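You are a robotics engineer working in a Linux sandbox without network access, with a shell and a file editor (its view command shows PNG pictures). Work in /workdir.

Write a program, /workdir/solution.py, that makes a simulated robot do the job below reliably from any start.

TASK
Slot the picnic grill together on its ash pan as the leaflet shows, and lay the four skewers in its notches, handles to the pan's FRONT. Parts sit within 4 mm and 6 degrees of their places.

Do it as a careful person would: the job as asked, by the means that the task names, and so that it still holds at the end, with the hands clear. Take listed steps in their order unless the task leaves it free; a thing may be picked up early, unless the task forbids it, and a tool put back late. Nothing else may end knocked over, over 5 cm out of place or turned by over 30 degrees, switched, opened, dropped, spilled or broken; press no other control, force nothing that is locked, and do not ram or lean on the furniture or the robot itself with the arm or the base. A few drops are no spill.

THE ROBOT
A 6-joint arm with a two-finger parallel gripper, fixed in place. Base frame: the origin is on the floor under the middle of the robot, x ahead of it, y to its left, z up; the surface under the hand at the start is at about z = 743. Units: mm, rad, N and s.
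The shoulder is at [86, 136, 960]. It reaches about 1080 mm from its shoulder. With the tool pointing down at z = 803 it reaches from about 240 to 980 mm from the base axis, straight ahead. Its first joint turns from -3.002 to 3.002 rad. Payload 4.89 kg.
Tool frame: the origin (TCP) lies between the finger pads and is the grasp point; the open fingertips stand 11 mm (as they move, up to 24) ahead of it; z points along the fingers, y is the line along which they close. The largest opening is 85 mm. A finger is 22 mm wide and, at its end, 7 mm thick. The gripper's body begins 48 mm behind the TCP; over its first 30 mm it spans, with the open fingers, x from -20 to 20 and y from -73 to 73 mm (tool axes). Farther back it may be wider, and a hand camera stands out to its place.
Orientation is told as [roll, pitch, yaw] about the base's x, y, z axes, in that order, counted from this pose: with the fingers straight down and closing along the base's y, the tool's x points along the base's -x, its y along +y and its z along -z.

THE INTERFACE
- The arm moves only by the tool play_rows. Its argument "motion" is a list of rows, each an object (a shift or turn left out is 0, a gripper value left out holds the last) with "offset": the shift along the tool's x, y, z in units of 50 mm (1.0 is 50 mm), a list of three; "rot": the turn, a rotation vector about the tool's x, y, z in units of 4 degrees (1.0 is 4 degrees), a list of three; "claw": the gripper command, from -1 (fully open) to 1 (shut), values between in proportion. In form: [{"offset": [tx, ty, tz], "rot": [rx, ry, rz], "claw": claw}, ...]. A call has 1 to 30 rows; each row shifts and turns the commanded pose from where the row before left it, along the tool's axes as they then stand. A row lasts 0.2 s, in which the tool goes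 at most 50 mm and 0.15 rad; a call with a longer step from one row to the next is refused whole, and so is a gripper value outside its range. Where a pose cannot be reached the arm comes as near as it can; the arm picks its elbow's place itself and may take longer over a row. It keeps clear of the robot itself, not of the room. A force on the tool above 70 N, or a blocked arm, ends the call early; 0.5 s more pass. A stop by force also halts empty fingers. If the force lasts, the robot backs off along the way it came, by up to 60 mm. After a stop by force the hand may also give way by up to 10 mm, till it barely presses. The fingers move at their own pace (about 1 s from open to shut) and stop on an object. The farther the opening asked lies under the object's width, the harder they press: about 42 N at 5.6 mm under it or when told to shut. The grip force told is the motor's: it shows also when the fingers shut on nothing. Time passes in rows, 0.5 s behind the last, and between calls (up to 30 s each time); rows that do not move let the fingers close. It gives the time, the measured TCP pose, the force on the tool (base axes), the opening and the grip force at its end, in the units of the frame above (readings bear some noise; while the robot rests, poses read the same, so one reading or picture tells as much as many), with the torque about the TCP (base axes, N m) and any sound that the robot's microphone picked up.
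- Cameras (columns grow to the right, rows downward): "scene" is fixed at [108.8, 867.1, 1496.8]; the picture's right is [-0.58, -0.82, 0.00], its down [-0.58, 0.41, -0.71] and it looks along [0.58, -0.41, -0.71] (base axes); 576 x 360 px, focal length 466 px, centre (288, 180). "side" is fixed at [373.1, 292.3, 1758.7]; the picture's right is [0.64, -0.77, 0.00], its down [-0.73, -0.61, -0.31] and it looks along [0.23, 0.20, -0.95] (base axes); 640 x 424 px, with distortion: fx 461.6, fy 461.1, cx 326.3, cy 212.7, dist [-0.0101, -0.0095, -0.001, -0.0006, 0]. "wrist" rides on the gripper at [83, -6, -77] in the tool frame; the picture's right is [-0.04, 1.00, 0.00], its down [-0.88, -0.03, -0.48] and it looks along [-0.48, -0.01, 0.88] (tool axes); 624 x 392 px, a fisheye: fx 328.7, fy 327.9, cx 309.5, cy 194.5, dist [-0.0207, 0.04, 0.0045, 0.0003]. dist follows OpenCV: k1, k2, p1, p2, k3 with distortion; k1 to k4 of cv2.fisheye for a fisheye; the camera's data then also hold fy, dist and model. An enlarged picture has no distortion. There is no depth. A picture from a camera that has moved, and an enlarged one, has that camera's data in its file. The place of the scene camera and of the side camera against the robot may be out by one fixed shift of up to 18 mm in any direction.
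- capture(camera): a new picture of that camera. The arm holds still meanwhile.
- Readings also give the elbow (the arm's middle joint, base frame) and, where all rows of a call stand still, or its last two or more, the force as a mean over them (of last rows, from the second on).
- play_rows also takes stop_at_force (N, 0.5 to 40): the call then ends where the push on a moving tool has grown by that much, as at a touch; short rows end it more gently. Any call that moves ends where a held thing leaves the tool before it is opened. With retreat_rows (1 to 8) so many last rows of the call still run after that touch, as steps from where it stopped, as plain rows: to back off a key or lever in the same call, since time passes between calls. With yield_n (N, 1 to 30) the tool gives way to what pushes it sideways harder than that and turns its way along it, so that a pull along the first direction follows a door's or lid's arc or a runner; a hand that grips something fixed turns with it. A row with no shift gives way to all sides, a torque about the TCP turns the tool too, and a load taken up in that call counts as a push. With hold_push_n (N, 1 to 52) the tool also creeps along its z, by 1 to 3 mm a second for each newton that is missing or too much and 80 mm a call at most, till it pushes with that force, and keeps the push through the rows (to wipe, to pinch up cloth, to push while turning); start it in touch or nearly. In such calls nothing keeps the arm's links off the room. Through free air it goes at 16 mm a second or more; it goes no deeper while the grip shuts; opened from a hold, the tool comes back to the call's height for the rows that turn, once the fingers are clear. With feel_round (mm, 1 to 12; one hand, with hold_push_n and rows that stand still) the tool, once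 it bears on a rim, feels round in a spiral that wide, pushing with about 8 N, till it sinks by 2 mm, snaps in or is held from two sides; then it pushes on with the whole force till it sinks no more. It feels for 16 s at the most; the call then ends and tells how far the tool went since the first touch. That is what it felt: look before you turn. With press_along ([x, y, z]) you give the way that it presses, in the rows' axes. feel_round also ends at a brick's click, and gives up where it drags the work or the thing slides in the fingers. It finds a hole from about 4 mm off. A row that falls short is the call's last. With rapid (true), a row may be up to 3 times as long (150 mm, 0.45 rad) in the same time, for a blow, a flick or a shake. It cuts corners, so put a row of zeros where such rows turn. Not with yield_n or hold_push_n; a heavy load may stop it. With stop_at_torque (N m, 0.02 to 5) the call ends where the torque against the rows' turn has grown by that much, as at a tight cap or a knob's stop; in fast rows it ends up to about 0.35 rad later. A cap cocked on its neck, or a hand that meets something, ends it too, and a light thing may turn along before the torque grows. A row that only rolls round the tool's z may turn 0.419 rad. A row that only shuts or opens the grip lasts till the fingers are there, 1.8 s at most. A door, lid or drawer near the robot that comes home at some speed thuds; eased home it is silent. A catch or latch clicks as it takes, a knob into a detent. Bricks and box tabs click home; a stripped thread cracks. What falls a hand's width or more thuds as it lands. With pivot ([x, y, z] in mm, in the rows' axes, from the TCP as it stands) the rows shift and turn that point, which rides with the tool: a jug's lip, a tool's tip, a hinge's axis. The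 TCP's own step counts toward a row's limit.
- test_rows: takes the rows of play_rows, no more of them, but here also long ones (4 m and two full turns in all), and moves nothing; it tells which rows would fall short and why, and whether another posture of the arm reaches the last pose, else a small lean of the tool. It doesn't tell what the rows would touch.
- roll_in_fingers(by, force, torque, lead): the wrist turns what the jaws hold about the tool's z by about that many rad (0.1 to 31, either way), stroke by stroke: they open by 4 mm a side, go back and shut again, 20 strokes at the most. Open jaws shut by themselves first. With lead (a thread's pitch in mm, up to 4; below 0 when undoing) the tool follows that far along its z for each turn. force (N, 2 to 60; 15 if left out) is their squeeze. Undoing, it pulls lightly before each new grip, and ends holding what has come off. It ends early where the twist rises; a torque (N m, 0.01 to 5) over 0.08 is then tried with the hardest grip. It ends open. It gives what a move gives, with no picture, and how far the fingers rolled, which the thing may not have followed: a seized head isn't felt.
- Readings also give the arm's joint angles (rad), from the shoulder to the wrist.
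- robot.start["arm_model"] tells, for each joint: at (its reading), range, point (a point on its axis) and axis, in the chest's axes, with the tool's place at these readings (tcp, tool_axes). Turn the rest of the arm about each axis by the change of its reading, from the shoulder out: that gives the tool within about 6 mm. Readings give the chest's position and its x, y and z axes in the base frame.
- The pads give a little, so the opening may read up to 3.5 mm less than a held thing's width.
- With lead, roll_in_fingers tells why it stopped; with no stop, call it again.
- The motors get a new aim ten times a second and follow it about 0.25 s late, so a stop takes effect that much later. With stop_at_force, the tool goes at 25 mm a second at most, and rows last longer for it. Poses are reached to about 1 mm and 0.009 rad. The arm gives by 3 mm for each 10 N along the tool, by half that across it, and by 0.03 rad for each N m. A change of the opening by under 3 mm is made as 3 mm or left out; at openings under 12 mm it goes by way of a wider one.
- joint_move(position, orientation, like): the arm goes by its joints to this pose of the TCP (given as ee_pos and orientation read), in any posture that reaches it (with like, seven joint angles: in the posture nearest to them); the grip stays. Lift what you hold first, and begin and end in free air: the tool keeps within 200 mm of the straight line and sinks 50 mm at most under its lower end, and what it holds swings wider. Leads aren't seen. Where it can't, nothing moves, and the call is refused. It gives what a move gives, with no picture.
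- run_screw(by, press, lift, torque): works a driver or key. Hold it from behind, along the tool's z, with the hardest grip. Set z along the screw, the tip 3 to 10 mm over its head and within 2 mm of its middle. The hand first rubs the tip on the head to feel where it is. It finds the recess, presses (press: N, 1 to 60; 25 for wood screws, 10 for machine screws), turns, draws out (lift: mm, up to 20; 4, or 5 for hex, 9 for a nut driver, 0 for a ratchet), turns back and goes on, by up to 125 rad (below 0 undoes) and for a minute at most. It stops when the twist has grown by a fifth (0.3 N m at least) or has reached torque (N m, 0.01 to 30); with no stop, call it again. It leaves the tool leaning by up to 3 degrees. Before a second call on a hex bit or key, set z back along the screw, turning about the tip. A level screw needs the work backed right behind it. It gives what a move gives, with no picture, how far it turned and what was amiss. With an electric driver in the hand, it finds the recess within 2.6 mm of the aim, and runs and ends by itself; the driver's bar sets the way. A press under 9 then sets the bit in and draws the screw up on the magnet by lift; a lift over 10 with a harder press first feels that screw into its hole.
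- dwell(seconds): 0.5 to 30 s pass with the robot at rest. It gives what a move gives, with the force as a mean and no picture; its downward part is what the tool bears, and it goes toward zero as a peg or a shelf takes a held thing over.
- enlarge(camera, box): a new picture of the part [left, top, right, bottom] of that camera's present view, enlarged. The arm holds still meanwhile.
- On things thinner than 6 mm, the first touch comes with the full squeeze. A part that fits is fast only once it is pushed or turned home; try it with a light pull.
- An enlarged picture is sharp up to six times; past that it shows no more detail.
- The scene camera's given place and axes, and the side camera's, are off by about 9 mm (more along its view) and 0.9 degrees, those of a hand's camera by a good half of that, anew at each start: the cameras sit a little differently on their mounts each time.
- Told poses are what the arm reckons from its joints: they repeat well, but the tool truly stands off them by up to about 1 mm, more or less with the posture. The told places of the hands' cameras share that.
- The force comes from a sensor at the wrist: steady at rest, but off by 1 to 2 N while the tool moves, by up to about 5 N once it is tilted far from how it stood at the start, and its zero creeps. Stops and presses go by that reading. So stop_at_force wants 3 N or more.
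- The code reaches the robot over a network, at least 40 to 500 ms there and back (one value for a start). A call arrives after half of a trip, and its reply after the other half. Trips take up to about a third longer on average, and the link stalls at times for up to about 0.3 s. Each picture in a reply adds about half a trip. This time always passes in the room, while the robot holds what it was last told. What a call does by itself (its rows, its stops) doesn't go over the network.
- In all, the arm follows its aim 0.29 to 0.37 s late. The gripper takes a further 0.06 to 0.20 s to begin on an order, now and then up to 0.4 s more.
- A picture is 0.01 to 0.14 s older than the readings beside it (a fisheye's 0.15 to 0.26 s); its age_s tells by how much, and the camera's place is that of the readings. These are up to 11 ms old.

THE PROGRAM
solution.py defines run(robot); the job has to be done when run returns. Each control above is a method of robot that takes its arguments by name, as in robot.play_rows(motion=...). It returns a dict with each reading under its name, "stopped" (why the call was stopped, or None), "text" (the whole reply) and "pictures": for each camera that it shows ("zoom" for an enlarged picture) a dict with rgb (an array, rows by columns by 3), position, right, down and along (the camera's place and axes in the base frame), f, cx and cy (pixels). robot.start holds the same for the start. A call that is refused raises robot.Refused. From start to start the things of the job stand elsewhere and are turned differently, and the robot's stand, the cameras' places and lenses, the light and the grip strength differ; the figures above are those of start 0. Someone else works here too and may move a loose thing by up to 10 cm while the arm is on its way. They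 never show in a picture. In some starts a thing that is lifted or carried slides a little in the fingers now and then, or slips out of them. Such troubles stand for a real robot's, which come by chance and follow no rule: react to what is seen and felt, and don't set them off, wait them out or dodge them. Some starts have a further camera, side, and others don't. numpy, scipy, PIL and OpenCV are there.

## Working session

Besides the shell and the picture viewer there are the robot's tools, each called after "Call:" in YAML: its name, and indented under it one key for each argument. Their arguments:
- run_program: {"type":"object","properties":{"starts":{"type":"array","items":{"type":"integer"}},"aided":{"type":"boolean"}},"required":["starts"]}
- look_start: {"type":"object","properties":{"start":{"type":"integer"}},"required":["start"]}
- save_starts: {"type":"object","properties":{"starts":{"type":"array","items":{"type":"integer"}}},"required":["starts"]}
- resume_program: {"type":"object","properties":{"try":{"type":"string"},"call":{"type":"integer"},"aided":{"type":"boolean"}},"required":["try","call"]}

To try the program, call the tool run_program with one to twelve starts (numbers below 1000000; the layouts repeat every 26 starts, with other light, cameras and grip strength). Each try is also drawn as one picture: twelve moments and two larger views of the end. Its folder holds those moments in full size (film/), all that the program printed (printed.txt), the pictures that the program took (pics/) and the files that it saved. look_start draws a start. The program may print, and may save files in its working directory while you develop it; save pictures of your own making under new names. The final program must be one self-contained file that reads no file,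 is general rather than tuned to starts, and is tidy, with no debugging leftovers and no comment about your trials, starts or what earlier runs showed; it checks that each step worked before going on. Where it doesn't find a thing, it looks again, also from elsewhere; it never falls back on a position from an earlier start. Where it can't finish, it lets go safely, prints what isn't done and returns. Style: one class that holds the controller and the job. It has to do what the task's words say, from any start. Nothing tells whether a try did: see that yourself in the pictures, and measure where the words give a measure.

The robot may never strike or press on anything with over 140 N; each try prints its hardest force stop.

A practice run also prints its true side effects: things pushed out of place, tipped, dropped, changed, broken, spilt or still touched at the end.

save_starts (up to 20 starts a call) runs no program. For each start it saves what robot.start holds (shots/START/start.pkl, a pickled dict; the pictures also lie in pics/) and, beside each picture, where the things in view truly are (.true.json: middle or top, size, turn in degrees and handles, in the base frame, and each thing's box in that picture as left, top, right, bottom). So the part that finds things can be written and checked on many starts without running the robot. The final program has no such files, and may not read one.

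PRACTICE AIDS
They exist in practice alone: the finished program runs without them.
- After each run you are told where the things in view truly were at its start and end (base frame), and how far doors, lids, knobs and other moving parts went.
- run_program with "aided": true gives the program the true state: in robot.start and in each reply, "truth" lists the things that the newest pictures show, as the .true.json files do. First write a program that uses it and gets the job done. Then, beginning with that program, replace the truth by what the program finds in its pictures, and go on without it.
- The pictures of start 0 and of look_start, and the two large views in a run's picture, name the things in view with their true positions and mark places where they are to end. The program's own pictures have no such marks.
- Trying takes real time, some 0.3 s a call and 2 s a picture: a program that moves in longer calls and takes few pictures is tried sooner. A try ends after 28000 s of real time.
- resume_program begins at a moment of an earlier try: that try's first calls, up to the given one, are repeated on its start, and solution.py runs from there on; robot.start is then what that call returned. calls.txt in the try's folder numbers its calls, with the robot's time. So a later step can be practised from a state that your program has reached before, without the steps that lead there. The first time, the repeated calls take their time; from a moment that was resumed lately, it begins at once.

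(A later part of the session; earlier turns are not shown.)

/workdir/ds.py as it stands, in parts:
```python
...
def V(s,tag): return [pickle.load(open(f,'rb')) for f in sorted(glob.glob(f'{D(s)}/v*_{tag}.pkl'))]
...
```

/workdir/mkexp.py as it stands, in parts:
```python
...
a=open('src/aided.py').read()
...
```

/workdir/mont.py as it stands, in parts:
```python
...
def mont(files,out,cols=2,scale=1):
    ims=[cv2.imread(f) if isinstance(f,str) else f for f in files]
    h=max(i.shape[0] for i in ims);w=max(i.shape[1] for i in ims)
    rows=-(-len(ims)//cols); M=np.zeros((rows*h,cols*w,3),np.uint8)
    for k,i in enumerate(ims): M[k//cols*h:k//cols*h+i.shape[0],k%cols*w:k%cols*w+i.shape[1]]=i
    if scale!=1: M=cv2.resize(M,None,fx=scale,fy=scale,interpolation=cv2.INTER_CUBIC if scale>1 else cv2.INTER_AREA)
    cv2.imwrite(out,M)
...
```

```bash
cd /workdir && cat src/d_see.py
```

```text
    # ------------------------------------------------------------------ pictures

    def develop(self, picture, camera="wrist"):
        """Makes a view of a picture: its colours, its edges, and what the gripper hides of it."""
        view = SimpleNamespace(lens=picture, camera=camera, told=camera_frame(picture), distances={})
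        view.K = np.array([[picture["f"], 0, picture["cx"]], [0, picture["f"], picture["cy"]], [0, 0, 1]])
        rgb = cv2.GaussianBlur(picture["rgb"].astype(np.float32), (0, 0), 0.9)
        light = rgb.mean(2)
        white = np.percentile(light, 80)
        r, g, b = np.moveaxis(rgb / self.tint[camera], 2, 0)
        view.colours = np.stack([r > 1.55 * g + 2,
                                 (light < 0.45 * white) & (r < 1.35 * g + 4),
                                 (light < 0.7 * white) & (r > 1.14 * g) & (r < 1.9 * g),
                                 (r < 1.15 * g + 2) & (b > 0.8 * g - 4)]).astype(np.uint8)
        dx, dy = (cv2.Sobel(rgb, cv2.CV_32F, 1 - k, k, scale=1 / 8) for k in (0, 1))
        view.slopes = np.dstack([(dx * dx).sum(2), (dx * dy).sum(2), (dy * dy).sum(2), light])
        view.grain = max(float(np.sqrt(np.percentile(view.slopes[..., 0] + view.slopes[..., 2], 35))), 1.0)
        view.hidden = np.ones(light.shape, np.uint8)
        view.hidden[3:-3, 3:-3] = 0
        for box in gripper_boxes(self.width):
            points = at(inv(self.eye(view)) @ self.tool, corners(np.array(box) + [-1.5, 1.5]))
            if points[:, 2].min() > 25:
                cv2.fillConvexPoly(view.hidden, cv2.convexHull(pixels(picture, points).astype(np.int32)), 1)
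        return view

    def eye(self, view):
        return view.told @ self.camera_error[view.camera]

    def distances(self, view, colour):
        """For each pixel, how far it is to an edge of this colour (in each of 8 directions) and to the colour itself."""
        if colour not in view.distances:
            xx, xy, yy = np.moveaxis(view.slopes[..., :3], 2, 0)
            a, b, c = (cv2.GaussianBlur(m, (0, 0), 2.2) for m in (xx, xy, yy))
            across, strength = 0.5 * np.arctan2(2 * b, a - c), np.sqrt(xx + yy)
            edge = (strength > 3 * view.grain) & (strength ** 2 > 1.25 * (a + c)) & (np.hypot(a - c, 2 * b) > 0.7 * (a + c))
            v, u = np.indices(edge.shape, np.float32)
            for side in (-1, 1):
                edge &= strength >= cv2.remap(strength, u + side * np.cos(across), v + side * np.sin(across), cv2.INTER_LINEAR)
            border = cv2.MORPH_GRADIENT if colour in (RED, BLACK) else cv2.MORPH_DILATE
            edge &= cv2.morphologyEx(view.colours[colour], border, np.ones((5, 5))) > 0
            masks = [edge & (abs(np.sin(across + np.pi / 2 - k * np.pi / 8)) < 0.3) for k in range(8)]
            maps = [cv2.distanceTransform((mask == 0).astype(np.uint8), cv2.DIST_L2, 3) for mask in masks + [view.colours[colour]]]
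            maps = np.where(view.hidden, 255, np.minimum(np.rint(maps), 254)).astype(np.uint8)
            v, u = np.nonzero(edge & (view.hidden == 0))
            view.distances[colour] = maps, np.stack([u, v, across[v, u]], 1)
        return view.distances[colour]

    # ------------------------------------------------------------------ fitting shapes to pictures

    def points(self, thing, local=None):
        return at(thing.pose, self.scale * np.asarray(thing.kind.corners if local is None else local, float))

    def covered(self, points, eye, things):
        """Which points lie behind one of these things, as seen from the eye."""
        covered = np.zeros(len(points), bool)
        for thing in things:
            back = inv(thing.pose)
            start = at(back, points)
            ray = unit(at(back, eye) - start) + 1e-9
            reach = (self.scale * thing.kind.boxes[:, None] - start[..., None]) / ray[..., None]
            enter, leave = reach.min(3).max(2), reach.max(3).min(2)
            covered |= ((enter < leave) & (enter > 0.15)).any(0)
        return covered

    def match(self, thing, view, reach):
        """Pairs the thing's visible edges with edges of the picture that lie within reach (mm) of them."""
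        edges, eye, R = thing.kind.edges, self.eye(view), thing.pose[:3, :3]
        middle = self.points(thing, edges[:, :3])
        along, outward, half = (edges[:, i:i + 3] @ R.T for i in (3, 6, 9))
        normal = np.cross(unit(middle - eye[:3, 3]), along)
        seen = np.linalg.norm(normal, axis=1) > 0.3
        normal = unit(normal) * np.where((normal * outward).sum(1) > 0, 1, -1)[:, None]
        rim = middle + self.scale * (half * np.sign((half * normal).sum(1))[:, None] + normal * edges[:, 12:13])
        uv, ahead, beside = (pixels(view.lens, at(inv(eye), p)) for p in (rim, rim + along, rim + normal))
        u, v = np.clip(np.rint(uv), 0, np.array(view.hidden.shape[::-1]) - 1).astype(int).T
        seen &= (view.hidden[v, u] == 0) & (at(inv(eye), rim)[:, 2] > 20)
        seen[seen] = ~self.covered(middle[seen], eye[:3, 3], {thing, *self.things})
        edges, rim, uv, t = edges[seen], rim[seen], uv[seen], unit(ahead - uv)[seen]
        if len(rim) < 3:
            return None
        n = t[:, ::-1] * [1, -1]
        n *= np.where((n * (beside[seen] - uv)).sum(1) > 0, 1, -1)[:, None]
        zoom = view.lens["f"] / np.median(at(inv(eye), rim)[:, 2])
        span = max(2.5, reach * zoom)
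        steps = np.arange(-int(span) - 4, int(span) + 5)
        grid = (uv[:, None] + steps[:, None] * n[:, None]).astype(np.float32)
        slopes = sum(cv2.remap(view.slopes, grid + (k * t[:, None]).astype(np.float32), None, cv2.INTER_LINEAR)
                     for k in (-1.5, 0, 1.5)) / 3
        across, lengthwise = ((slopes[..., :3] * np.stack([d[:, 0] ** 2, 2 * d[:, 0] * d[:, 1], d[:, 1] ** 2], 1)[:, None]).sum(2)
                              for d in (n, t))
        strength = np.sqrt(np.maximum(across, 0))
        u, v = np.moveaxis(np.clip(np.rint(grid), 0, np.array(view.hidden.shape[::-1]) - 1).astype(int), 2, 0)
        own = view.colours[edges[:, 13:14].astype(int), v, u]
        before, after = np.roll(strength, 1, 1), np.roll(strength, -1, 1)
        rise = np.roll(slopes[..., 3], -1, 1) - np.roll(slopes[..., 3], 1, 1)
        good = ((strength >= before) & (strength > after) & (across > 4 * lengthwise)
                & (strength > np.where(edges[:, 13:14] == GREY, 2.2, 4) * view.grain)
                & (np.roll(own, 1, 1) + np.roll(own, 2, 1) + np.roll(own, 3, 1) > 0) & (rise * edges[:, 14:15] >= 0)
                & (abs(steps) <= span) & (view.hidden[v, u] == 0))
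        merit = good * np.sqrt(strength) * (1.5 - np.roll(own, -3, 1) / 2) * np.exp(-(steps / span) ** 2)
        i, j = np.nonzero(good.any(1))[0], merit.argmax(1)[good.any(1)]
        offset = steps[j] + 0.5 * (before - after)[i, j] / (before + after - 2 * strength)[i, j]
        lines = np.c_[n[i], -(n[i] * uv[i]).sum(1) - offset]
        return SimpleNamespace(thing=thing, view=view, local=at(inv(thing.pose), rim[i]) / self.scale,
                               planes=unit(lines @ view.K), seen=np.nonzero(seen)[0], found=np.nonzero(seen)[0][i],
                               close=abs(offset) < max(1.2, 0.9 * zoom))

    def solve(self, things, matches, slack, camera=None, moved=0.0, rounds=5):
        """Moves things onto their matched edges. The slack is how far each turn and shift is expected to go.

        With a camera's name, that camera's place is corrected as well; with the hand's, also the kit's scale.
        """
        size = 6 * len(things)
        loose = {None: [1e-6] * 7, "wrist": [0.012] * 3 + [4] * 3 + [0.1], "scene": [0.02] * 3 + [20] * 3 + [1e-6]}[camera]
        stiffness = 1 / np.array(list(slack) * len(things) + loose) ** 2
        for _ in range(rounds if sum(len(m.local) for m in matches) >= 8 else 0):
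            rows, misses = [], []
            for m in matches:
                eye, local = self.eye(m.view), self.scale * m.local
                seen = at(inv(eye) @ m.thing.pose, local)
                normal = m.planes @ eye[:3, :3].T @ m.thing.pose[:3, :3]
                row, first = np.zeros((len(seen), size + 7)), 6 * things.index(m.thing)
                row[:, first:first + 6] = np.c_[np.cross(local - self.scale * m.thing.kind.middle, normal), normal]
                row[:, size:] = np.c_[np.cross(m.planes, seen), -m.planes, (normal * m.local).sum(1)]
                weight = 0.6 / (0.2 + np.linalg.norm(seen, axis=1) / m.view.lens["f"])
                rows.append(row * weight[:, None])
                misses.append((m.planes * seen).sum(1) * weight)
            J, miss = np.vstack(rows), np.concatenate(misses)
            trust = 1 / (1 + (miss / max(0.3, 1.5 * np.median(abs(miss)))) ** 2)
            step = -np.linalg.solve(J.T * trust @ J + np.diag(stiffness), J.T * trust @ miss + stiffness * moved)
            moved = moved + step
            for thing, part in zip(things, step[:size].reshape(-1, 6)):
                middle = self.scale * thing.kind.middle
                thing.pose = thing.pose @ frame(turn(part[:3]), middle + part[3:] - turn(part[:3]) @ middle)
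            if camera:
                self.camera_error[camera] = self.camera_error[camera] @ frame(turn(step[size:-4]), step[-4:-1])
                self.scale += step[-1]
        return moved

    def fit(self, thing, views, reaches=(6, 3, 2, 1.5), slack=None):
        """Fits a thing to the views and gives its support: the share of its visible edges that they show."""
        if slack is None:
            slack = {PAN: [0.0002, 0.0002, 0.1, 10, 10, 0.2], SKEWER: [0.002, 0.1, 0.1, 10, 10, 10]}.get(thing.kind, FREE)
        moved = 0.0
        for reach in (*reaches, None):
            thing.matches = [m for view in views if (m := self.match(thing, view, reach or 1.2))]
            if reach:
                moved = self.solve([thing], thing.matches, slack, moved=moved)
        shown, visible = sum(m.close.sum() for m in thing.matches), sum(len(m.seen) for m in thing.matches)
        thing.support, thing.evidence = shown / (visible + 15), shown - 0.4 * visible
        return thing.support

    # ------------------------------------------------------------------ finding things

    def guesses(self, kind, view, count):
        """Poses in which a thing may rest with one of its edges on an edge of the view."""
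        edges, eye, draw = kind.edges[kind.edges[:, 13] == kind.edges[0, 13]], self.eye(view), self.chance
        spots = self.distances(view, int(edges[0, 13]))[1]
        if len(spots) == 0:
            return np.zeros((0, 4, 4))
        u, v, across = draw.choice(spots, count).T
        edge = draw.choice(edges, count)
        astray = draw.random(count) < 0.5
        tilt = np.zeros((count, 3))
        if kind in (END, SIDE):
            tilt[:, 0] = astray * np.clip(draw.uniform(-2, 2, count), -np.pi / 2, np.pi / 2 + (kind is END) * 0.2)
        elif kind is SKEWER:
            tilt[:, 1] = astray * draw.normal(0, 0.25, count)
        R = turn(tilt)
        rays = np.c_[u, v, np.ones(count)] @ np.linalg.inv(view.K).T @ eye[:3, :3].T
        plane = np.cross(rays, np.c_[-np.sin(across), np.cos(across), np.zeros(count)] @ eye[:3, :3].T)
        t = np.einsum("nij,nj->ni", R, edge[:, 3:6])
        a, b = (plane * t)[:, :2].sum(1), plane[:, 1] * t[:, 0] - plane[:, 0] * t[:, 1]
        cosine = -plane[:, 2] * t[:, 2] / (np.hypot(a, b) + 1e-9)
        R = turn(np.outer(np.arctan2(b, a) + draw.choice([-1, 1], count) * np.arccos(np.clip(cosine, -1, 1)), Z)) @ R
        point = self.scale * np.einsum("nij,nj->ni", R, edge[:, :3])
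        lowest = self.scale * (R[:, 2] @ np.vstack([corners(box) for box in kind.boxes]).T).min(1)
        rest = np.where(draw.random(count) < 0.25, draw.uniform(0, 120, count), draw.uniform(-2, 18, count))
        height = self.table + (0 if kind is PAN else rest) - lowest + point[:, 2]
        poses = np.tile(np.eye(4), (count, 1, 1))
        poses[:, :3, :3] = R
        poses[:, :3, 3] = eye[:3, 3] + rays * ((height - eye[2, 3]) / rays[:, 2])[:, None] - point
        return poses[(abs(cosine) < 1) & (rays[:, 2] < -0.2)]

    def likeness(self, kind, poses, views, blur):
        """How well the views show a thing in each of these poses, forgiving about blur pixels."""
        edges = kind.edges[::max(1, len(kind.edges) // 70)]
        local = np.c_[self.scale * np.vstack([edges[:, :3], kind.faces[:, :3]]), np.ones(len(edges) + len(kind.faces))]
        colours = np.r_[edges[:, 13], kind.faces[:, 3]].astype(int)
        worth = np.r_[1 / (1 + (np.arange(255) / blur) ** 2), 0.35].astype(np.float32)
        total = np.zeros(len(poses))
        for view in views:
            M = (view.K @ inv(self.eye(view))[:3] @ poses).astype(np.float32)
            p, t = M @ local.T.astype(np.float32), M[:, :, :3] @ edges[:, 3:6].T.astype(np.float32)
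            u, v = (p[:, k] / np.maximum(p[:, 2], 1) for k in (0, 1))
            layer = np.full(u.shape, 8)
            heading = np.arctan2(t[:, 1] - v[:, :len(edges)] * t[:, 2], t[:, 0] - u[:, :len(edges)] * t[:, 2])
            layer[:, :len(edges)] = (heading * (8 / np.pi) + 8.5).astype(int) % 8
            u, v = (np.clip(w + 0.5, 0, side - 1).astype(int) for w, side in zip((u, v), view.hidden.shape[::-1]))
            for colour in set(colours):
                k = colours == colour
                total += worth[self.distances(view, colour)[0][layer[:, k], v[:, k], u[:, k]]].sum(1)
        return total / len(local) / len(views)

    def gap(self, points, thing):
        """How far each point is from the thing; below zero inside it."""
        local = at(inv(thing.pose), points)
        boxes = self.scale * thing.kind.boxes[:, None]
        beyond = np.maximum(boxes[..., 0] - local, local - boxes[..., 1])
        return (np.linalg.norm(np.maximum(beyond, 0), axis=2) + np.minimum(beyond.max(2), 0)).min(0)

    def same(self, a, b):
        return (self.gap(self.points(a, a.kind.faces[:, :3]), b) < (2 if a.kind is SKEWER else 8)).mean() > 0.5

    def candidates(self, kind, views):
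        """The poses that suit the views best, by a random search from coarse to fine."""
        poses = np.concatenate([self.guesses(kind, view, 30000 // len(views)) for view in views])
        middle = self.scale * kind.middle
        spread = {PAN: [0, 0, 0.008, 1, 1, 0], GRATE: [0.002, 0.002, 0.008, 1, 1, 1],
                  SKEWER: [0, 0.006, 0.008, 1.2, 0.8, 0.8]}.get(kind, [0.015, 0.002, 0.008, 1.2, 0.8, 0.8])
        for blur, keep, tries in ((5, 300, 20), (4, 150, 30), (3, 80, 40), (2.5, 50, 50), (2, 40, 50), (2, 12, 0)):
            centres = poses[:, :3, :3] @ middle + poses[:, :3, 3]
            likely = self.on_bench(centres) & (centres[:, 2] > self.table - 3)
            for thing in self.known(kind):
                likely &= self.gap(centres, thing) > 5
            if not likely.any():
                return []
            order = np.nonzero(likely)[0][np.argsort(-self.likeness(kind, poses[likely], views, blur))]
            cells = np.rint(np.c_[centres[order] / (12 if tries else 20), 3 * poses[order, 2, 2]])
            poses = poses[order[np.sort(np.unique(cells, axis=0, return_index=True)[1])[:keep]]]
            if tries:
                size = (len(poses) * tries, 6)
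                jog = blur * self.chance.normal(size=size) * (self.chance.random(size) < 0.5) * spread
                moves = np.tile(np.eye(4), (len(jog), 1, 1))
                moves[:, :3, :3] = turn(jog[:, :3])
                moves[:, :3, 3] = jog[:, 3:] + middle - moves[:, :3, :3] @ middle
                poses = np.concatenate([poses, np.repeat(poses, tries, 0) @ moves])
        return [*poses, *poses @ HALF_TURN] if kind is END else list(poses)

    def known(self, kind):
        return [thing for thing in self.things if thing.kind is kind]

    def on_bench(self, points):
        """Which points lie ahead of the robot and, once the pan is known, in one row with it."""
        rows = [abs(points[:, 0] - pan.pose[0, 3]) < 170 + 0.35 * abs(points[:, 1] - pan.pose[1, 3]) for pan in self.known(PAN)]
        return np.all([points[:, 0] > 300, np.hypot(points[:, 0], points[:, 1]) < 1160, *rows], axis=0)

    def find(self, kind, views, count=1, least=0.4):
        """Searches the views for up to count things of a kind that aren't known yet, and adds them to those known."""
        found, blanks = [], 0
        while len(found) < count and blanks < 2:
            things = [Thing(kind=kind, pose=pose) for pose in self.candidates(kind, views)]
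            things = [thing for thing in things if self.fit(thing, views, (5, 3, 2)) > least
                      and not any(self.same(thing, other) for other in self.known(kind))]
            if things:
                found.append(max(things, key=lambda thing: thing.evidence))
                self.things.append(found[-1])
            else:
                blanks += 1
        return found
```

```bash
cd /workdir && cat ds.py h.py t2.py t5.py mkexp.py; cat src/aided.py
```

```text
import pickle,glob,cv2,numpy as np
from mont import mont
def D(s): return 'runs/008_start2' if s==2 else f'runs/009_start{s}'
def V(s,tag): return [pickle.load(open(f,'rb')) for f in sorted(glob.glob(f'{D(s)}/v*_{tag}.pkl'))]
def bgr(v): return np.ascontiguousarray((v['lens'] if isinstance(v,dict) else v.lens)['rgb'][...,::-1])
S=[0,1,2,3,4,7,12,13,14,18,19,21,23]
# offline harness
import types,time,re
from ds import *
src=open('src/a_head.py').read()+open('src/b_shapes.py').read()+'class Grill:\n'+open('src/d_see.py').read()
exec(src)
KN={'pan':PAN,'end':END,'side':SIDE,'grate':GRATE,'skewer':SKEWER}
def new():
    g=Grill(); g.camera_error={'wrist':np.eye(4),'scene':np.eye(4)}; g.tint={'wrist':np.array([1.06,1,.9]),'scene':np.array([1.06,1,.9])}; g.scale=1.01; g.table=740.; g.things=[]; g.chance=np.random.default_rng(0); return g
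def pin(p,f=300):
    if p.get('model')!='fisheye': return p
    v,u=np.indices((624,624)); uv=pixels(p,np.stack([(u-312)/f*10,(v-312)/f*10,10+0*u],-1).reshape(-1,3)).reshape(624,624,2).astype(np.float32)
    q={k:p[k] for k in('position','right','down','along')}; q.update(f=f,cx=312,cy=312,rgb=cv2.remap(p['rgb'],uv,None,cv2.INTER_CUBIC,borderMode=cv2.BORDER_REPLICATE),out=(uv[...,1]<0)|(uv[...,1]>391)); return q
def dev(g,d):
    g.tool=d['tool']; g.width=d['width']; p=pin(d['lens']); v=g.develop(p,d.get('camera','wrist')); v.truth=d['truth']
    if 'out' in p: v.hidden|=p['out'].astype(np.uint8)
    return v
def tru(truth,kind):
    return [t for t in truth if {'skewer':'flat skewer'}.get(kind.name,kind.name) in t['name']]
def err(g,th,truth):
    c=g.points(th,th.kind.middle); l=tru(truth,th.kind)
    if not l: return 'none'
    t=min(l,key=lambda t:np.linalg.norm(c-t['centre'])); per=360 if th.kind in(END,SKEWER) else 180
    dy=(np.degrees(np.arctan2(th.pose[1,0],th.pose[0,0]))-t['yaw']-(90 if th.kind in(PAN,SKEWER) else 0)+per/2)%per-per/2
    e=c-t['centre']
    return f"[{e[0]:.1f} {e[1]:.1f} {e[2]:.1f} y{dy:.1f} t{np.degrees(np.arccos(np.clip(th.pose[2,2],-1,1))):.0f}/{t['tilt']} s{th.support:.2f}]"
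def draw(g,v,things):
    im=bgr(v).copy(); im[v.hidden>0]//=2; im[v.hidden>0,0]+=60
    for th in things:
        m=g.match(th,v,1.2)
        if not m: continue
        ok=set(m.found[m.close]); uv=pixels(v.lens,at(inv(g.eye(v)),g.points(th,th.kind.edges[m.seen,:3])))
        for i,p in zip(m.seen,uv): cv2.circle(im,tuple((p*8).astype(int).tolist()),9,(0,255,0) if i in ok else (255,0,255),-1,cv2.LINE_AA,3)
    return im
def tpose(g,t,kind):
    R=turn(Z*np.radians(t['yaw']+(90 if kind in(PAN,SKEWER) else 0))); return frame(R,t['centre']-R@kind.middle*g.scale)
def world(g,truth): g.things=[Thing(kind=k,pose=tpose(g,t,k),tilt=t['tilt']) for k in KN.values() for t in tru(truth,k)]; return g.things
def cal(s):
    g=new(); g.camera_error,g.scale,g.table,g.tint=pickle.load(open(f'pics/cal{s}.pkl','rb')); return g
from h import *
import sys
ims=[]
for s in (S if len(sys.argv)<2 else map(int,sys.argv[1:])):
    g=new(); t0=time.time(); ds=V(s,'over'); T=sum([d['truth'] for d in ds],[])
    o=[err(g,t,T) for t in g.find(GRATE,[dev(g,d) for d in ds],1,.1)]
    cs=[dev(g,d) for d in V(s,'cal')]; ms=[]; gr=None
    for v in cs:
        g.things=[]
        for t in g.find(GRATE,[v],1):
            gr=gr or t
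            if t.pose[:3,0]@gr.pose[:3,0]<0: t.pose=t.pose@HALF_TURN
            o.append(round(g.fit(t,[v]),2)); t.matches[0].thing=gr; ms+=t.matches
    g.things=[gr]; g.solve([gr],ms,FREE,'wrist',rounds=25); g.fit(gr,cs,())
    g.table=gr.pose[2,3]-9*g.scale
    uv=pixels(cs[0].lens,at(inv(g.eye(cs[0])),g.points(gr,GRATE.faces[:,:3]))).astype(int); c=np.median(cs[0].lens['rgb'][uv[:,1],uv[:,0]]/cs[0].lens['rgb'][uv[:,1],uv[:,0],1:2],0); g.tint['wrist']=c
    print(s,*o,err(g,gr,T),round(g.scale,3),round(tru(T,PAN)[0]['size'][0]/270,3),round(g.table-tru(T,PAN)[0]['foot_top_z'][0],1))
    pickle.dump((g.camera_error,g.scale,g.table,g.tint),open(f'pics/cal{s}.pkl','wb'))
from h import *
import sys
from collections import defaultdict
ims=[]; RES=defaultdict(list)
for s in (S if len(sys.argv)<2 else map(int,sys.argv[1:])):
    g=cal(s); t0=time.time(); print(s,end='')
    for tag,ks in (('pan',[(PAN,1)]),('rack',[(END,2),(SIDE,2)]),('cal',[(GRATE,1),(SKEWER,4)])):
        vs=[dev(g,d) for d in V(s,tag)+(V(s,'pan') if tag=='cal' else [])]; T=sum([v.truth for v in vs],[])
        for k,n in ks:
            f=g.find(k,vs,n,.2)
        for t in g.things:
            if t.kind in dict(ks):
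                g.fit(t,vs,(3,2,1.5))
                if t.kind in(PAN,SKEWER) or t.support<.5: print('',t.kind.name[:2]+err(g,t,T),end='')
                for v in vs:
                    m=g.match(t,v,3)
                    if m and t.support>.5:
                        c=at(inv(g.eye(v))@t.pose,g.scale*m.local); r=-(m.planes*c).sum(1); nn=m.planes@g.eye(v)[:3,:3].T@t.pose[:3,:3]; k=(nn*t.kind.edges[m.found,6:9]).sum(1)
                        for i,a,b in zip(m.found,r,k):
                            e=t.kind.edges[i]; e=np.where([1,0,0]*5,abs(e),e) if t.kind is not SKEWER else e
                            if b>.5: RES[t.kind.name[:3],tuple((e[:3]*(abs(e[3:6])<.99)).round(1).tolist())].append(a/b)
        ims+=[draw(g,v,g.things) for v in vs[:2]]
    print('',round(time.time()-t0))
for k,r in RES.items():
    if len(r)>10 and abs(np.median(r))>.45: print(*k,round(np.median(r),1),len(r),end='; ')
mont(ims[:6],'pics/a.png',3)
import sys
a=open('src/aided.py').read()
i=a.index('    def job(self):'); j=a.index('HAND=np')
pre='''    def st(self,n,names=('grate','board')):
        f=self.force; m=self.reply['moment']; self.tag=n; self.shoot(); print(n,f,m,self.width,[(t['centre'],t['yaw'],t['tilt']) for t in self.truth if any(k in t['name'] for k in names)])
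    def job(self):
        self.note(self.robot.start)
        p=[t for t in self.truth if 'ash pan' in t['name']][0]; s=self.scale=p['size'][0]/270; self.table=p['foot_top_z'][0]
'''
open('solution.py','w').write(open('src/a_head.py').read()+open('src/c_arm0.py').read()+a[:i]+pre+sys.stdin.read()+a[j:].replace('if ex: print',"if ex and 0: print"))

    held=None; tag=''; count=0
    def record(self, view, reply):
        import pickle
        self.note(reply); self.count+=1
        pickle.dump(dict(vars(view),truth=reply.get('truth'),tag=self.tag,t=self.reply['t']),open(f'v{self.count:03d}_{self.tag}.pkl','wb'))
    def note(self,reply):
        if reply.get('truth'): self.truth=reply['truth']
    def true(self,kind):
        name={'pan':'ash pan','end':'end plate','side':'side plate','grate':'grate','skewer':'flat skewer'}[kind]; out=[]
        for t in self.truth:
            if name in t['name']:
                R=turn(Z*np.radians(t['yaw']+(90 if kind in('pan','skewer') else 0)))
                out.append((frame(R,t['centre']-R@np.array({'pan':(0,0,18),'end':(0,-6.5,60),'side':(0,0,35),'grate':(0,0,15),'skewer':(0,0,0)}[kind])*self.scale*[1,0,1]),t['tilt']))
        return out
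    def near(self,kind,T):
        l=self.true(kind)
        return min(l,key=lambda a:np.linalg.norm((a[0]-T)[:3,3])) if l else (T,-1)
    def box(self,T,h): return at(T,np.array(list(product(*h)))*self.scale)
    def inhand(self,kind,G,n):
        self.tag=kind+'_'+n; v=self.shoot() if n!='zoom' else self.shoot(at(self.tool,[[0,-40,20],[110,40,0]]))
        T,tilt=self.near(kind,self.tool@inv(G)); D=G@inv(self.tool)@T
        print('  ',n,'t',self.reply['t'],'inhand',D[:3,3].round(1),'yaw',np.degrees(np.arctan2(D[1,0],D[0,0])).round(1),'tilt',tilt,'w',self.width,self.force,self.reply['moment'])
    def job(self):
        self.note(self.robot.start)
        self.travel(shifted(self.aim,[0,0,1120-self.aim[2,3]]))
        self.tag='over'; allt={}
        for b in np.radians([55,28,0]):
            d=np.array([np.cos(b),np.sin(b),0]); self.view_from(d*480+Z*1230,d*660+Z*743,whole=True)
            for t in self.truth: allt[(t['name'],*np.round(np.array(t['centre'])))]=t
        self.truth=list(allt.values())
        p=[t for t in self.truth if 'ash pan' in t['name']][0]; s=self.scale=p['size'][0]/270; self.table=p['foot_top_z'][0]
        W={k:[a[0] for a in self.true(k)] for k in('pan','end','side','grate','skewer')}
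        for k in W: W[k]=[a for i,a in enumerate(W[k]) if all(np.linalg.norm((a-b)[:3,3])>8 for b in W[k][:i])]
        g=W['grate'][0]; d=unit((g[:3,3]-self.shoulder)*[1,1,0]); n=np.cross(Z,d); self.tag='cal'
        for e in (-130*d+330*Z,-130*n+190*Z,30*d+250*Z,130*n+190*Z):
            self.view_from(g[:3,3]+e,self.box(g,[(-115,115),(-78,78),(0,)]),floor=70)
        pan=W['pan'][0]; self.tag='pan'; PB=[(-100,100),(-145,145),(0,30)]
        self.view_from(at(pan,[-30,0,310]),self.box(pan,PB))
        self.tag='front'; self.view_from(at(pan,[-260,0,190]),self.box(pan,[(-90,),(-70,70),(0,14)]),floor=80)
        self.tag='rack'; c=np.mean([T[:3,3] for T in W['end']+W['side']],0); C=frame(p=c)
        for e in ([-60,-200,330],[-220,-20,330],[-20,60,380]): self.view_from(c+e,self.box(C,[(-150,150),(-150,150),(0,120)]))
        F=frame(turn(Z*np.pi)); Q=turn(Z*np.pi/2)
        ends=sorted(W['end'],key=lambda T:-T[1,3]); k=1 if ends[0][0,0]>0 else -1
        E={1:frame(p=np.array([0,105,4])*s),-1:F@frame(p=np.array([0,105,4])*s)}
        todo=[('end',ends[0],[E[k]]),('end',ends[1],[E[-k]])]
        todo+=[('side',T,[frame(Q,np.array([x,0,54])*s)@f for f in(np.eye(4),F)]) for T,x in zip(sorted(W['side'],key=lambda T:T[1,3]),(68,-68))]
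        todo+=[('grate',g,[frame(Q,np.array([0,0,58])*s)@f for f in(np.eye(4),F)])]
        todo+=[('skewer',T,[frame(p=np.array([-22,y,116])*s)]) for T,y in zip(sorted(W['skewer'],key=lambda T:(T[0,0]>0,-T[1,3])),(72,24,-24,-72))]
        BX={'end':[(-90,90),(-10,10),(0,125)],'side':[(-125,125),(-10,10),(0,75)],'grate':[(-105,105),(-68,68),(0,)],'skewer':[(-130,130),(-15,15),(0,)]}
        for kind,T,seats in todo:
            self.tag=kind+'_pre'
            m=at(T,np.mean([np.array(list(product(*BX[kind])))],1)[0]); yy=T[:3,1]*np.sign(T[1,1])
            for e in (-110*yy+240*Z-40*X,40*yy+260*Z-40*X): self.view_from(m+e,self.box(T,BX[kind]))
            T2,tilt=self.near(kind,T); print(kind,'t',self.reply['t'],'moved',(T2-T)[:3,3].round(),'tilt',tilt); T=T2
            if kind=='end': T=T@frame(p=Z*60*s)@frame(turn(X*np.radians(tilt)))@frame(p=-Z*60*s)
            opts=[]
            for seat,sp,b,x in product(seats,(0,np.pi),np.radians([0,10,-10,20,-20,30,-30,40,-40,50,-50]) if kind in('end','side') else [0],(0,20,-20,40,-40,55,-55,70,-70) if kind in('end','side') else [0]):
                G=frame(turn(Y*b)@turn(Z*sp)@DOWN,{'end':[x,0,120*s-12],'side':[x,0,70*s-12],'grate':[0,0,2*s+28],'skewer':[-85*s,0,17]}[kind])
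                if kind in('end','side') and self.box(inv(G),[(-85,85),(0,),(120,)] if kind=='end' else [(-122,122),(0,),(70,)])[:,2].min()<-44: continue
                if self.reachable(T@G,shifted(T@G,Z*35),pan@seat@G,shifted(pan@seat@G,Z*70)): opts.append((abs(b)+abs(x)/50+.05*abs(self.posture(pan@seat@G)[1]),G,seat))
            if not opts: print('NO GRASP'); continue
            _,G,seat=min(opts,key=lambda o:o[0]); P=T@G; print('  grasp',G[:3,3].round(),P[:3,2].round(2))
            self.travel(P@frame(p=-Z*50),self.table+190,opening=24); self.tag=kind+'_hover'; self.shoot()
            T2,tilt=self.near(kind,T)
            if np.linalg.norm((T2-T)[:3,3])>8:
                print('  MOVED at hover',(T2-T)[:3,3].round(),tilt); T=T2; P=T@G; self.travel(P@frame(p=-Z*50),self.table+190)
            ok=self.line(P,stop_at_force=8); w0=self.weigh(); self.fingers(0); print('  grip',ok,self.width,self.reply['gripper_force'],self.force); self.held=1
            self.inhand(kind,G,'grip')
            self.line(shifted(self.aim,T[:3,2]*35),step=12); print('  weight',round(self.weigh()-w0,2))
            H=self.table+150+max(G[2,3],30)
            hov=pan@seat@G; hov=shifted(hov,Z*(95 if kind!='skewer' else 45)-pan[:3,1]*(seat[1,3]*.6 if kind=='end' else 0))
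            self.travel(hov,H); self.inhand(kind,G,'carry'); p2=self.near('pan',pan)[0]; print('  pan moved',(p2-pan)[:3,3].round()); pan=p2; self.inhand(kind,G,'zoom')
            if self.width<1: print('LOST'); self.held=None; continue
            S=pan@seat@G; up={'end':42,'side':80,'grate':76,'skewer':20}[kind]
            for dx,dy in ((0,0),(2,0),(-2,0),(0,2),(0,-2)):
                self.line(shifted(S,[dx,dy,up])); ok=self.line(shifted(S,[dx,dy,-6 if kind!='skewer' else 0]),step=5,stop_at_force=8)
                left=self.tool[2,3]-S[2,3]; print('  down',ok,round(left,1),self.force,self.reply['moment'],self.width,(self.tool-self.aim)[:3,3].round(1))
                if left<8: break
            self.inhand(kind,G,'seated')
            self.fingers(24); self.held=None; self.line(self.aim@frame(p=-Z*50)); self.tag=kind+'_post'
            self.view_from(at(pan,[-130,0,370]),self.box(pan,[(-100,100),(-135,135),(0,124)]))
            T2,tilt=self.near(kind,pan@seat); pan=self.near('pan',pan)[0]; print('  result',(inv(pan@seat)@T2)[:3,3].round(1),tilt)

HAND=np.array([(x,y,z) for x in(-20,20) for y,z in((-50,24),(50,24),(-73,-48),(73,-48))]+[(110,y,-65) for y in(-30,30)])
def camera_frame(p):
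    return frame(Rotation.from_matrix(np.stack([p['right'],p['down'],p['along']],1)).as_matrix(),p['position'])
def pixels(p,c):
    u=c[:,:2]/c[:,2:]
    if p.get('model')=='fisheye':
        r=np.linalg.norm(u,axis=1,keepdims=True)+1e-12; t=np.arctan(r); k=p['dist']
        u=u/r*t*(1+k[0]*t**2+k[1]*t**4+k[2]*t**6+k[3]*t**8)
    return u*[p['f'],p.get('fy',p['f'])]+[p['cx'],p['cy']]
def run(robot):
    f=robot.play_rows
    class W:
        def __getattr__(s,n): return getattr(robot,n)
        def play_rows(s,**k):
            o=f(**k)
            ex=[l for l in o['text'].split('\n') if l.split(':')[0] not in('t','ee_pos','orientation','wrist_force','moment','width','gripper_force','joint angles','elbow','chest position','chest axes','mean force',"joints allow a turn about the tool's z of") and "row's line" not in l]
            if ex: print('   !!',o['t'],ex)
            return o
    Grill(W()).job()
```

```bash
cd /workdir && ls runs | tr '\n' ' '; ls runs/009_start2* runs/008_start2 | head -120 | tr '\n' ' '; cat mont.py; python3 - <<'E'
from ds import *
d=V(2,'over')[0]
for t in d['truth'][:20]: print(t)
E
```

```text
003_start0 005_start2 006_start2 007_start2 008_start2 009_start0 009_start1 009_start12 009_start13 009_start14 009_start18 009_start19 009_start21 009_start23 009_start3 009_start4 009_start7 010_start0 010_start1 010_start22 011_start25 011_start4 012_start22 runs/008_start2: calls.txt film film.png pics printed.txt solution.py v001_over.pkl v002_over.pkl v003_over.pkl v004_cal.pkl v005_cal.pkl v006_cal.pkl v007_cal.pkl v008_pan.pkl v009_front.pkl v010_rack.pkl v011_rack.pkl v012_rack.pkl v013_end_pre.pkl v014_end_pre.pkl v015_end_hover.pkl v016_end_grip.pkl v017_end_carry.pkl v018_end_zoom.pkl v019_end_seated.pkl v020_end_post.pkl v021_end_pre.pkl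 v022_end_pre.pkl v023_end_hover.pkl v024_end_grip.pkl v025_end_carry.pkl v026_end_zoom.pkl v027_end_seated.pkl v028_end_post.pkl v029_side_pre.pkl v030_side_pre.pkl v031_side_hover.pkl v032_side_grip.pkl v033_side_carry.pkl v034_side_zoom.pkl v035_side_seated.pkl v036_side_post.pkl v037_side_pre.pkl v038_side_pre.pkl v039_side_hover.pkl v040_side_grip.pkl v041_side_carry.pkl v042_side_zoom.pkl v043_side_seated.pkl v044_side_post.pkl v045_grate_pre.pkl v046_grate_pre.pkl v047_grate_hover.pkl v048_grate_grip.pkl v049_grate_carry.pkl v050_grate_zoom.pkl v051_grate_seated.pkl v052_grate_post.pkl v053_skewer_pre.pkl v054_skewer_pre.pkl v055_skewer_hover.pkl v056_skewer_grip.pkl v057_skewer_carry.pkl v058_skewer_zoom.pkl v059_skewer_seated.pkl v060_skewer_post.pkl v061_skewer_pre.pkl v062_skewer_pre.pkl v063_skewer_hover.pkl v064_skewer_grip.pkl v065_skewer_carry.pkl v066_skewer_zoom.pkl v067_skewer_seated.pkl v068_skewer_post.pkl v069_skewer_pre.pkl v070_skewer_pre.pkl v071_skewer_hover.pkl v072_skewer_grip.pkl v073_skewer_carry.pkl v074_skewer_zoom.pkl v075_skewer_seated.pkl v076_skewer_post.pkl v077_skewer_pre.pkl v078_skewer_pre.pkl v079_skewer_hover.pkl v080_skewer_grip.pkl v081_skewer_carry.pkl v082_skewer_zoom.pkl v083_skewer_seated.pkl v084_skewer_post.pkl  runs/009_start21: calls.txt film film.png pics printed.txt solution.py v001_over.pkl v002_over.pkl v003_over.pkl v004_cal.pkl v005_cal.pkl v006_cal.pkl v007_cal.pkl v008_pan.pkl v009_front.pkl v010_rack.pkl v011_rack.pkl v012_rack.pkl v013_end_pre.pkl v014_end_pre.pkl v015_end_hover.pkl v016_end_grip.pkl v017_end_carry.pkl v018_end_zoom.pkl v019_end_seated.pkl v020_end_post.pkl v021_end_pre.pkl import sys,cv2,numpy as np
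def mont(files,out,cols=2,scale=1):
    ims=[cv2.imread(f) if isinstance(f,str) else f for f in files]
    h=max(i.shape[0] for i in ims);w=max(i.shape[1] for i in ims)
    rows=-(-len(ims)//cols); M=np.zeros((rows*h,cols*w,3),np.uint8)
    for k,i in enumerate(ims): M[k//cols*h:k//cols*h+i.shape[0],k%cols*w:k%cols*w+i.shape[1]]=i
    if scale!=1: M=cv2.resize(M,None,fx=scale,fy=scale,interpolation=cv2.INTER_CUBIC if scale>1 else cv2.INTER_AREA)
    cv2.imwrite(out,M)
if __name__=='__main__': mont(sys.argv[4:],sys.argv[1],int(sys.argv[2]),float(sys.argv[3]))
{'name': 'steel ash pan', 'centre': [553.0, 339.0, 761.0], 'size': [274.0, 183.0, 37.0], 'yaw': -84.0, 'tilt': 0, 'foot_top_z': [743.0, 780.0]}
{'name': 'black end plate', 'centre': [514.0, 738.0, 813.0], 'size': [173.0, 15.0, 122.0], 'yaw': 4.0, 'tilt': 1, 'foot_top_z': [752.0, 874.0]}
{'name': 'red side plate', 'centre': [523.0, 609.0, 788.0], 'size': [248.0, 2.0, 71.0], 'yaw': -176.0, 'tilt': 0, 'foot_top_z': [752.0, 823.0]}
{'name': 'black end plate', 'centre': [519.0, 672.0, 813.0], 'size': [173.0, 15.0, 122.0], 'yaw': 4.0, 'tilt': 1, 'foot_top_z': [752.0, 874.0]}
{'name': 'red side plate', 'centre': [528.0, 543.0, 788.0], 'size': [248.0, 2.0, 71.0], 'yaw': -176.0, 'tilt': 0, 'foot_top_z': [752.0, 823.0]}
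{'name': 'fire grate', 'centre': [537.0, -42.0, 767.0], 'size': [208.0, 133.0, 30.0], 'yaw': 174.0, 'tilt': 0, 'foot_top_z': [752.0, 783.0]}
{'name': 'flat skewer', 'centre': [557.0, 141.0, 767.0], 'size': [14.0, 256.0, 14.0], 'yaw': -96.0, 'tilt': 0, 'foot_top_z': [760.0, 774.0]}
{'name': 'flat skewer', 'centre': [553.0, 108.0, 767.0], 'size': [14.0, 256.0, 14.0], 'yaw': -96.0, 'tilt': 0, 'foot_top_z': [760.0, 774.0]}
{'name': 'flat skewer', 'centre': [550.0, 75.0, 767.0], 'size': [14.0, 256.0, 14.0], 'yaw': -96.0, 'tilt': 0, 'foot_top_z': [760.0, 774.0]}
{'name': 'flat skewer', 'centre': [546.0, 42.0, 767.0], 'size': [14.0, 256.0, 14.0], 'yaw': -96.0, 'tilt': 0, 'foot_top_z': [760.0, 774.0]}
```

View /workdir/start0/pics/000_scene.png

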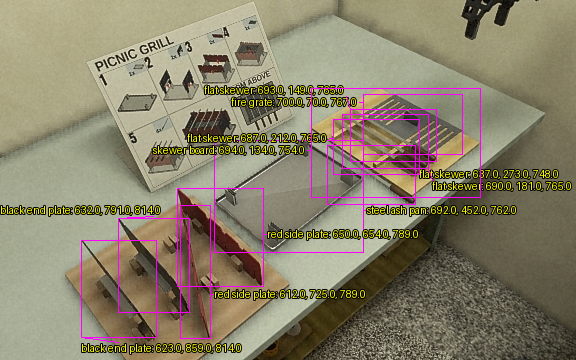

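View /workdir/runs/008_start2/film.png

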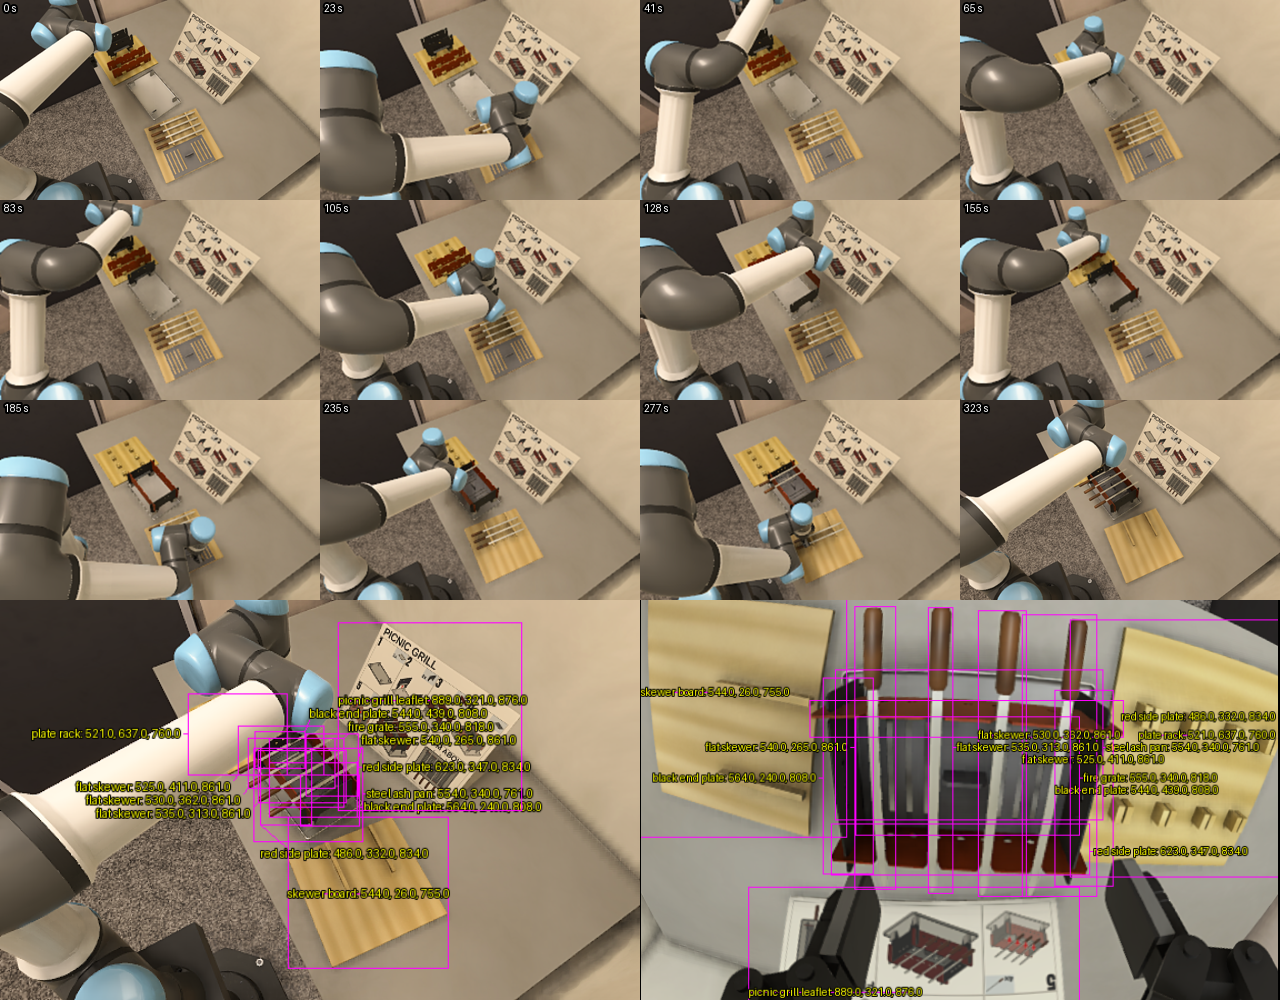

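```bash
cd /workdir && python3 - <<'E'
from ds import *
import json
ims=[cv2.imread(f'shots/{s}/pics/000_scene.png') for s in (1,3,4,7,14,17,18,19,22,23,24,25)]
mont(ims,'pics/a.png',3)
E
ls shots/1 shots/1/pics
```

```text
shots/1:
pics
start.pkl

shots/1/pics:
000_scene.json
000_scene.png
000_scene.true.json
000_wrist.json
000_wrist.png
000_wrist.true.json
```

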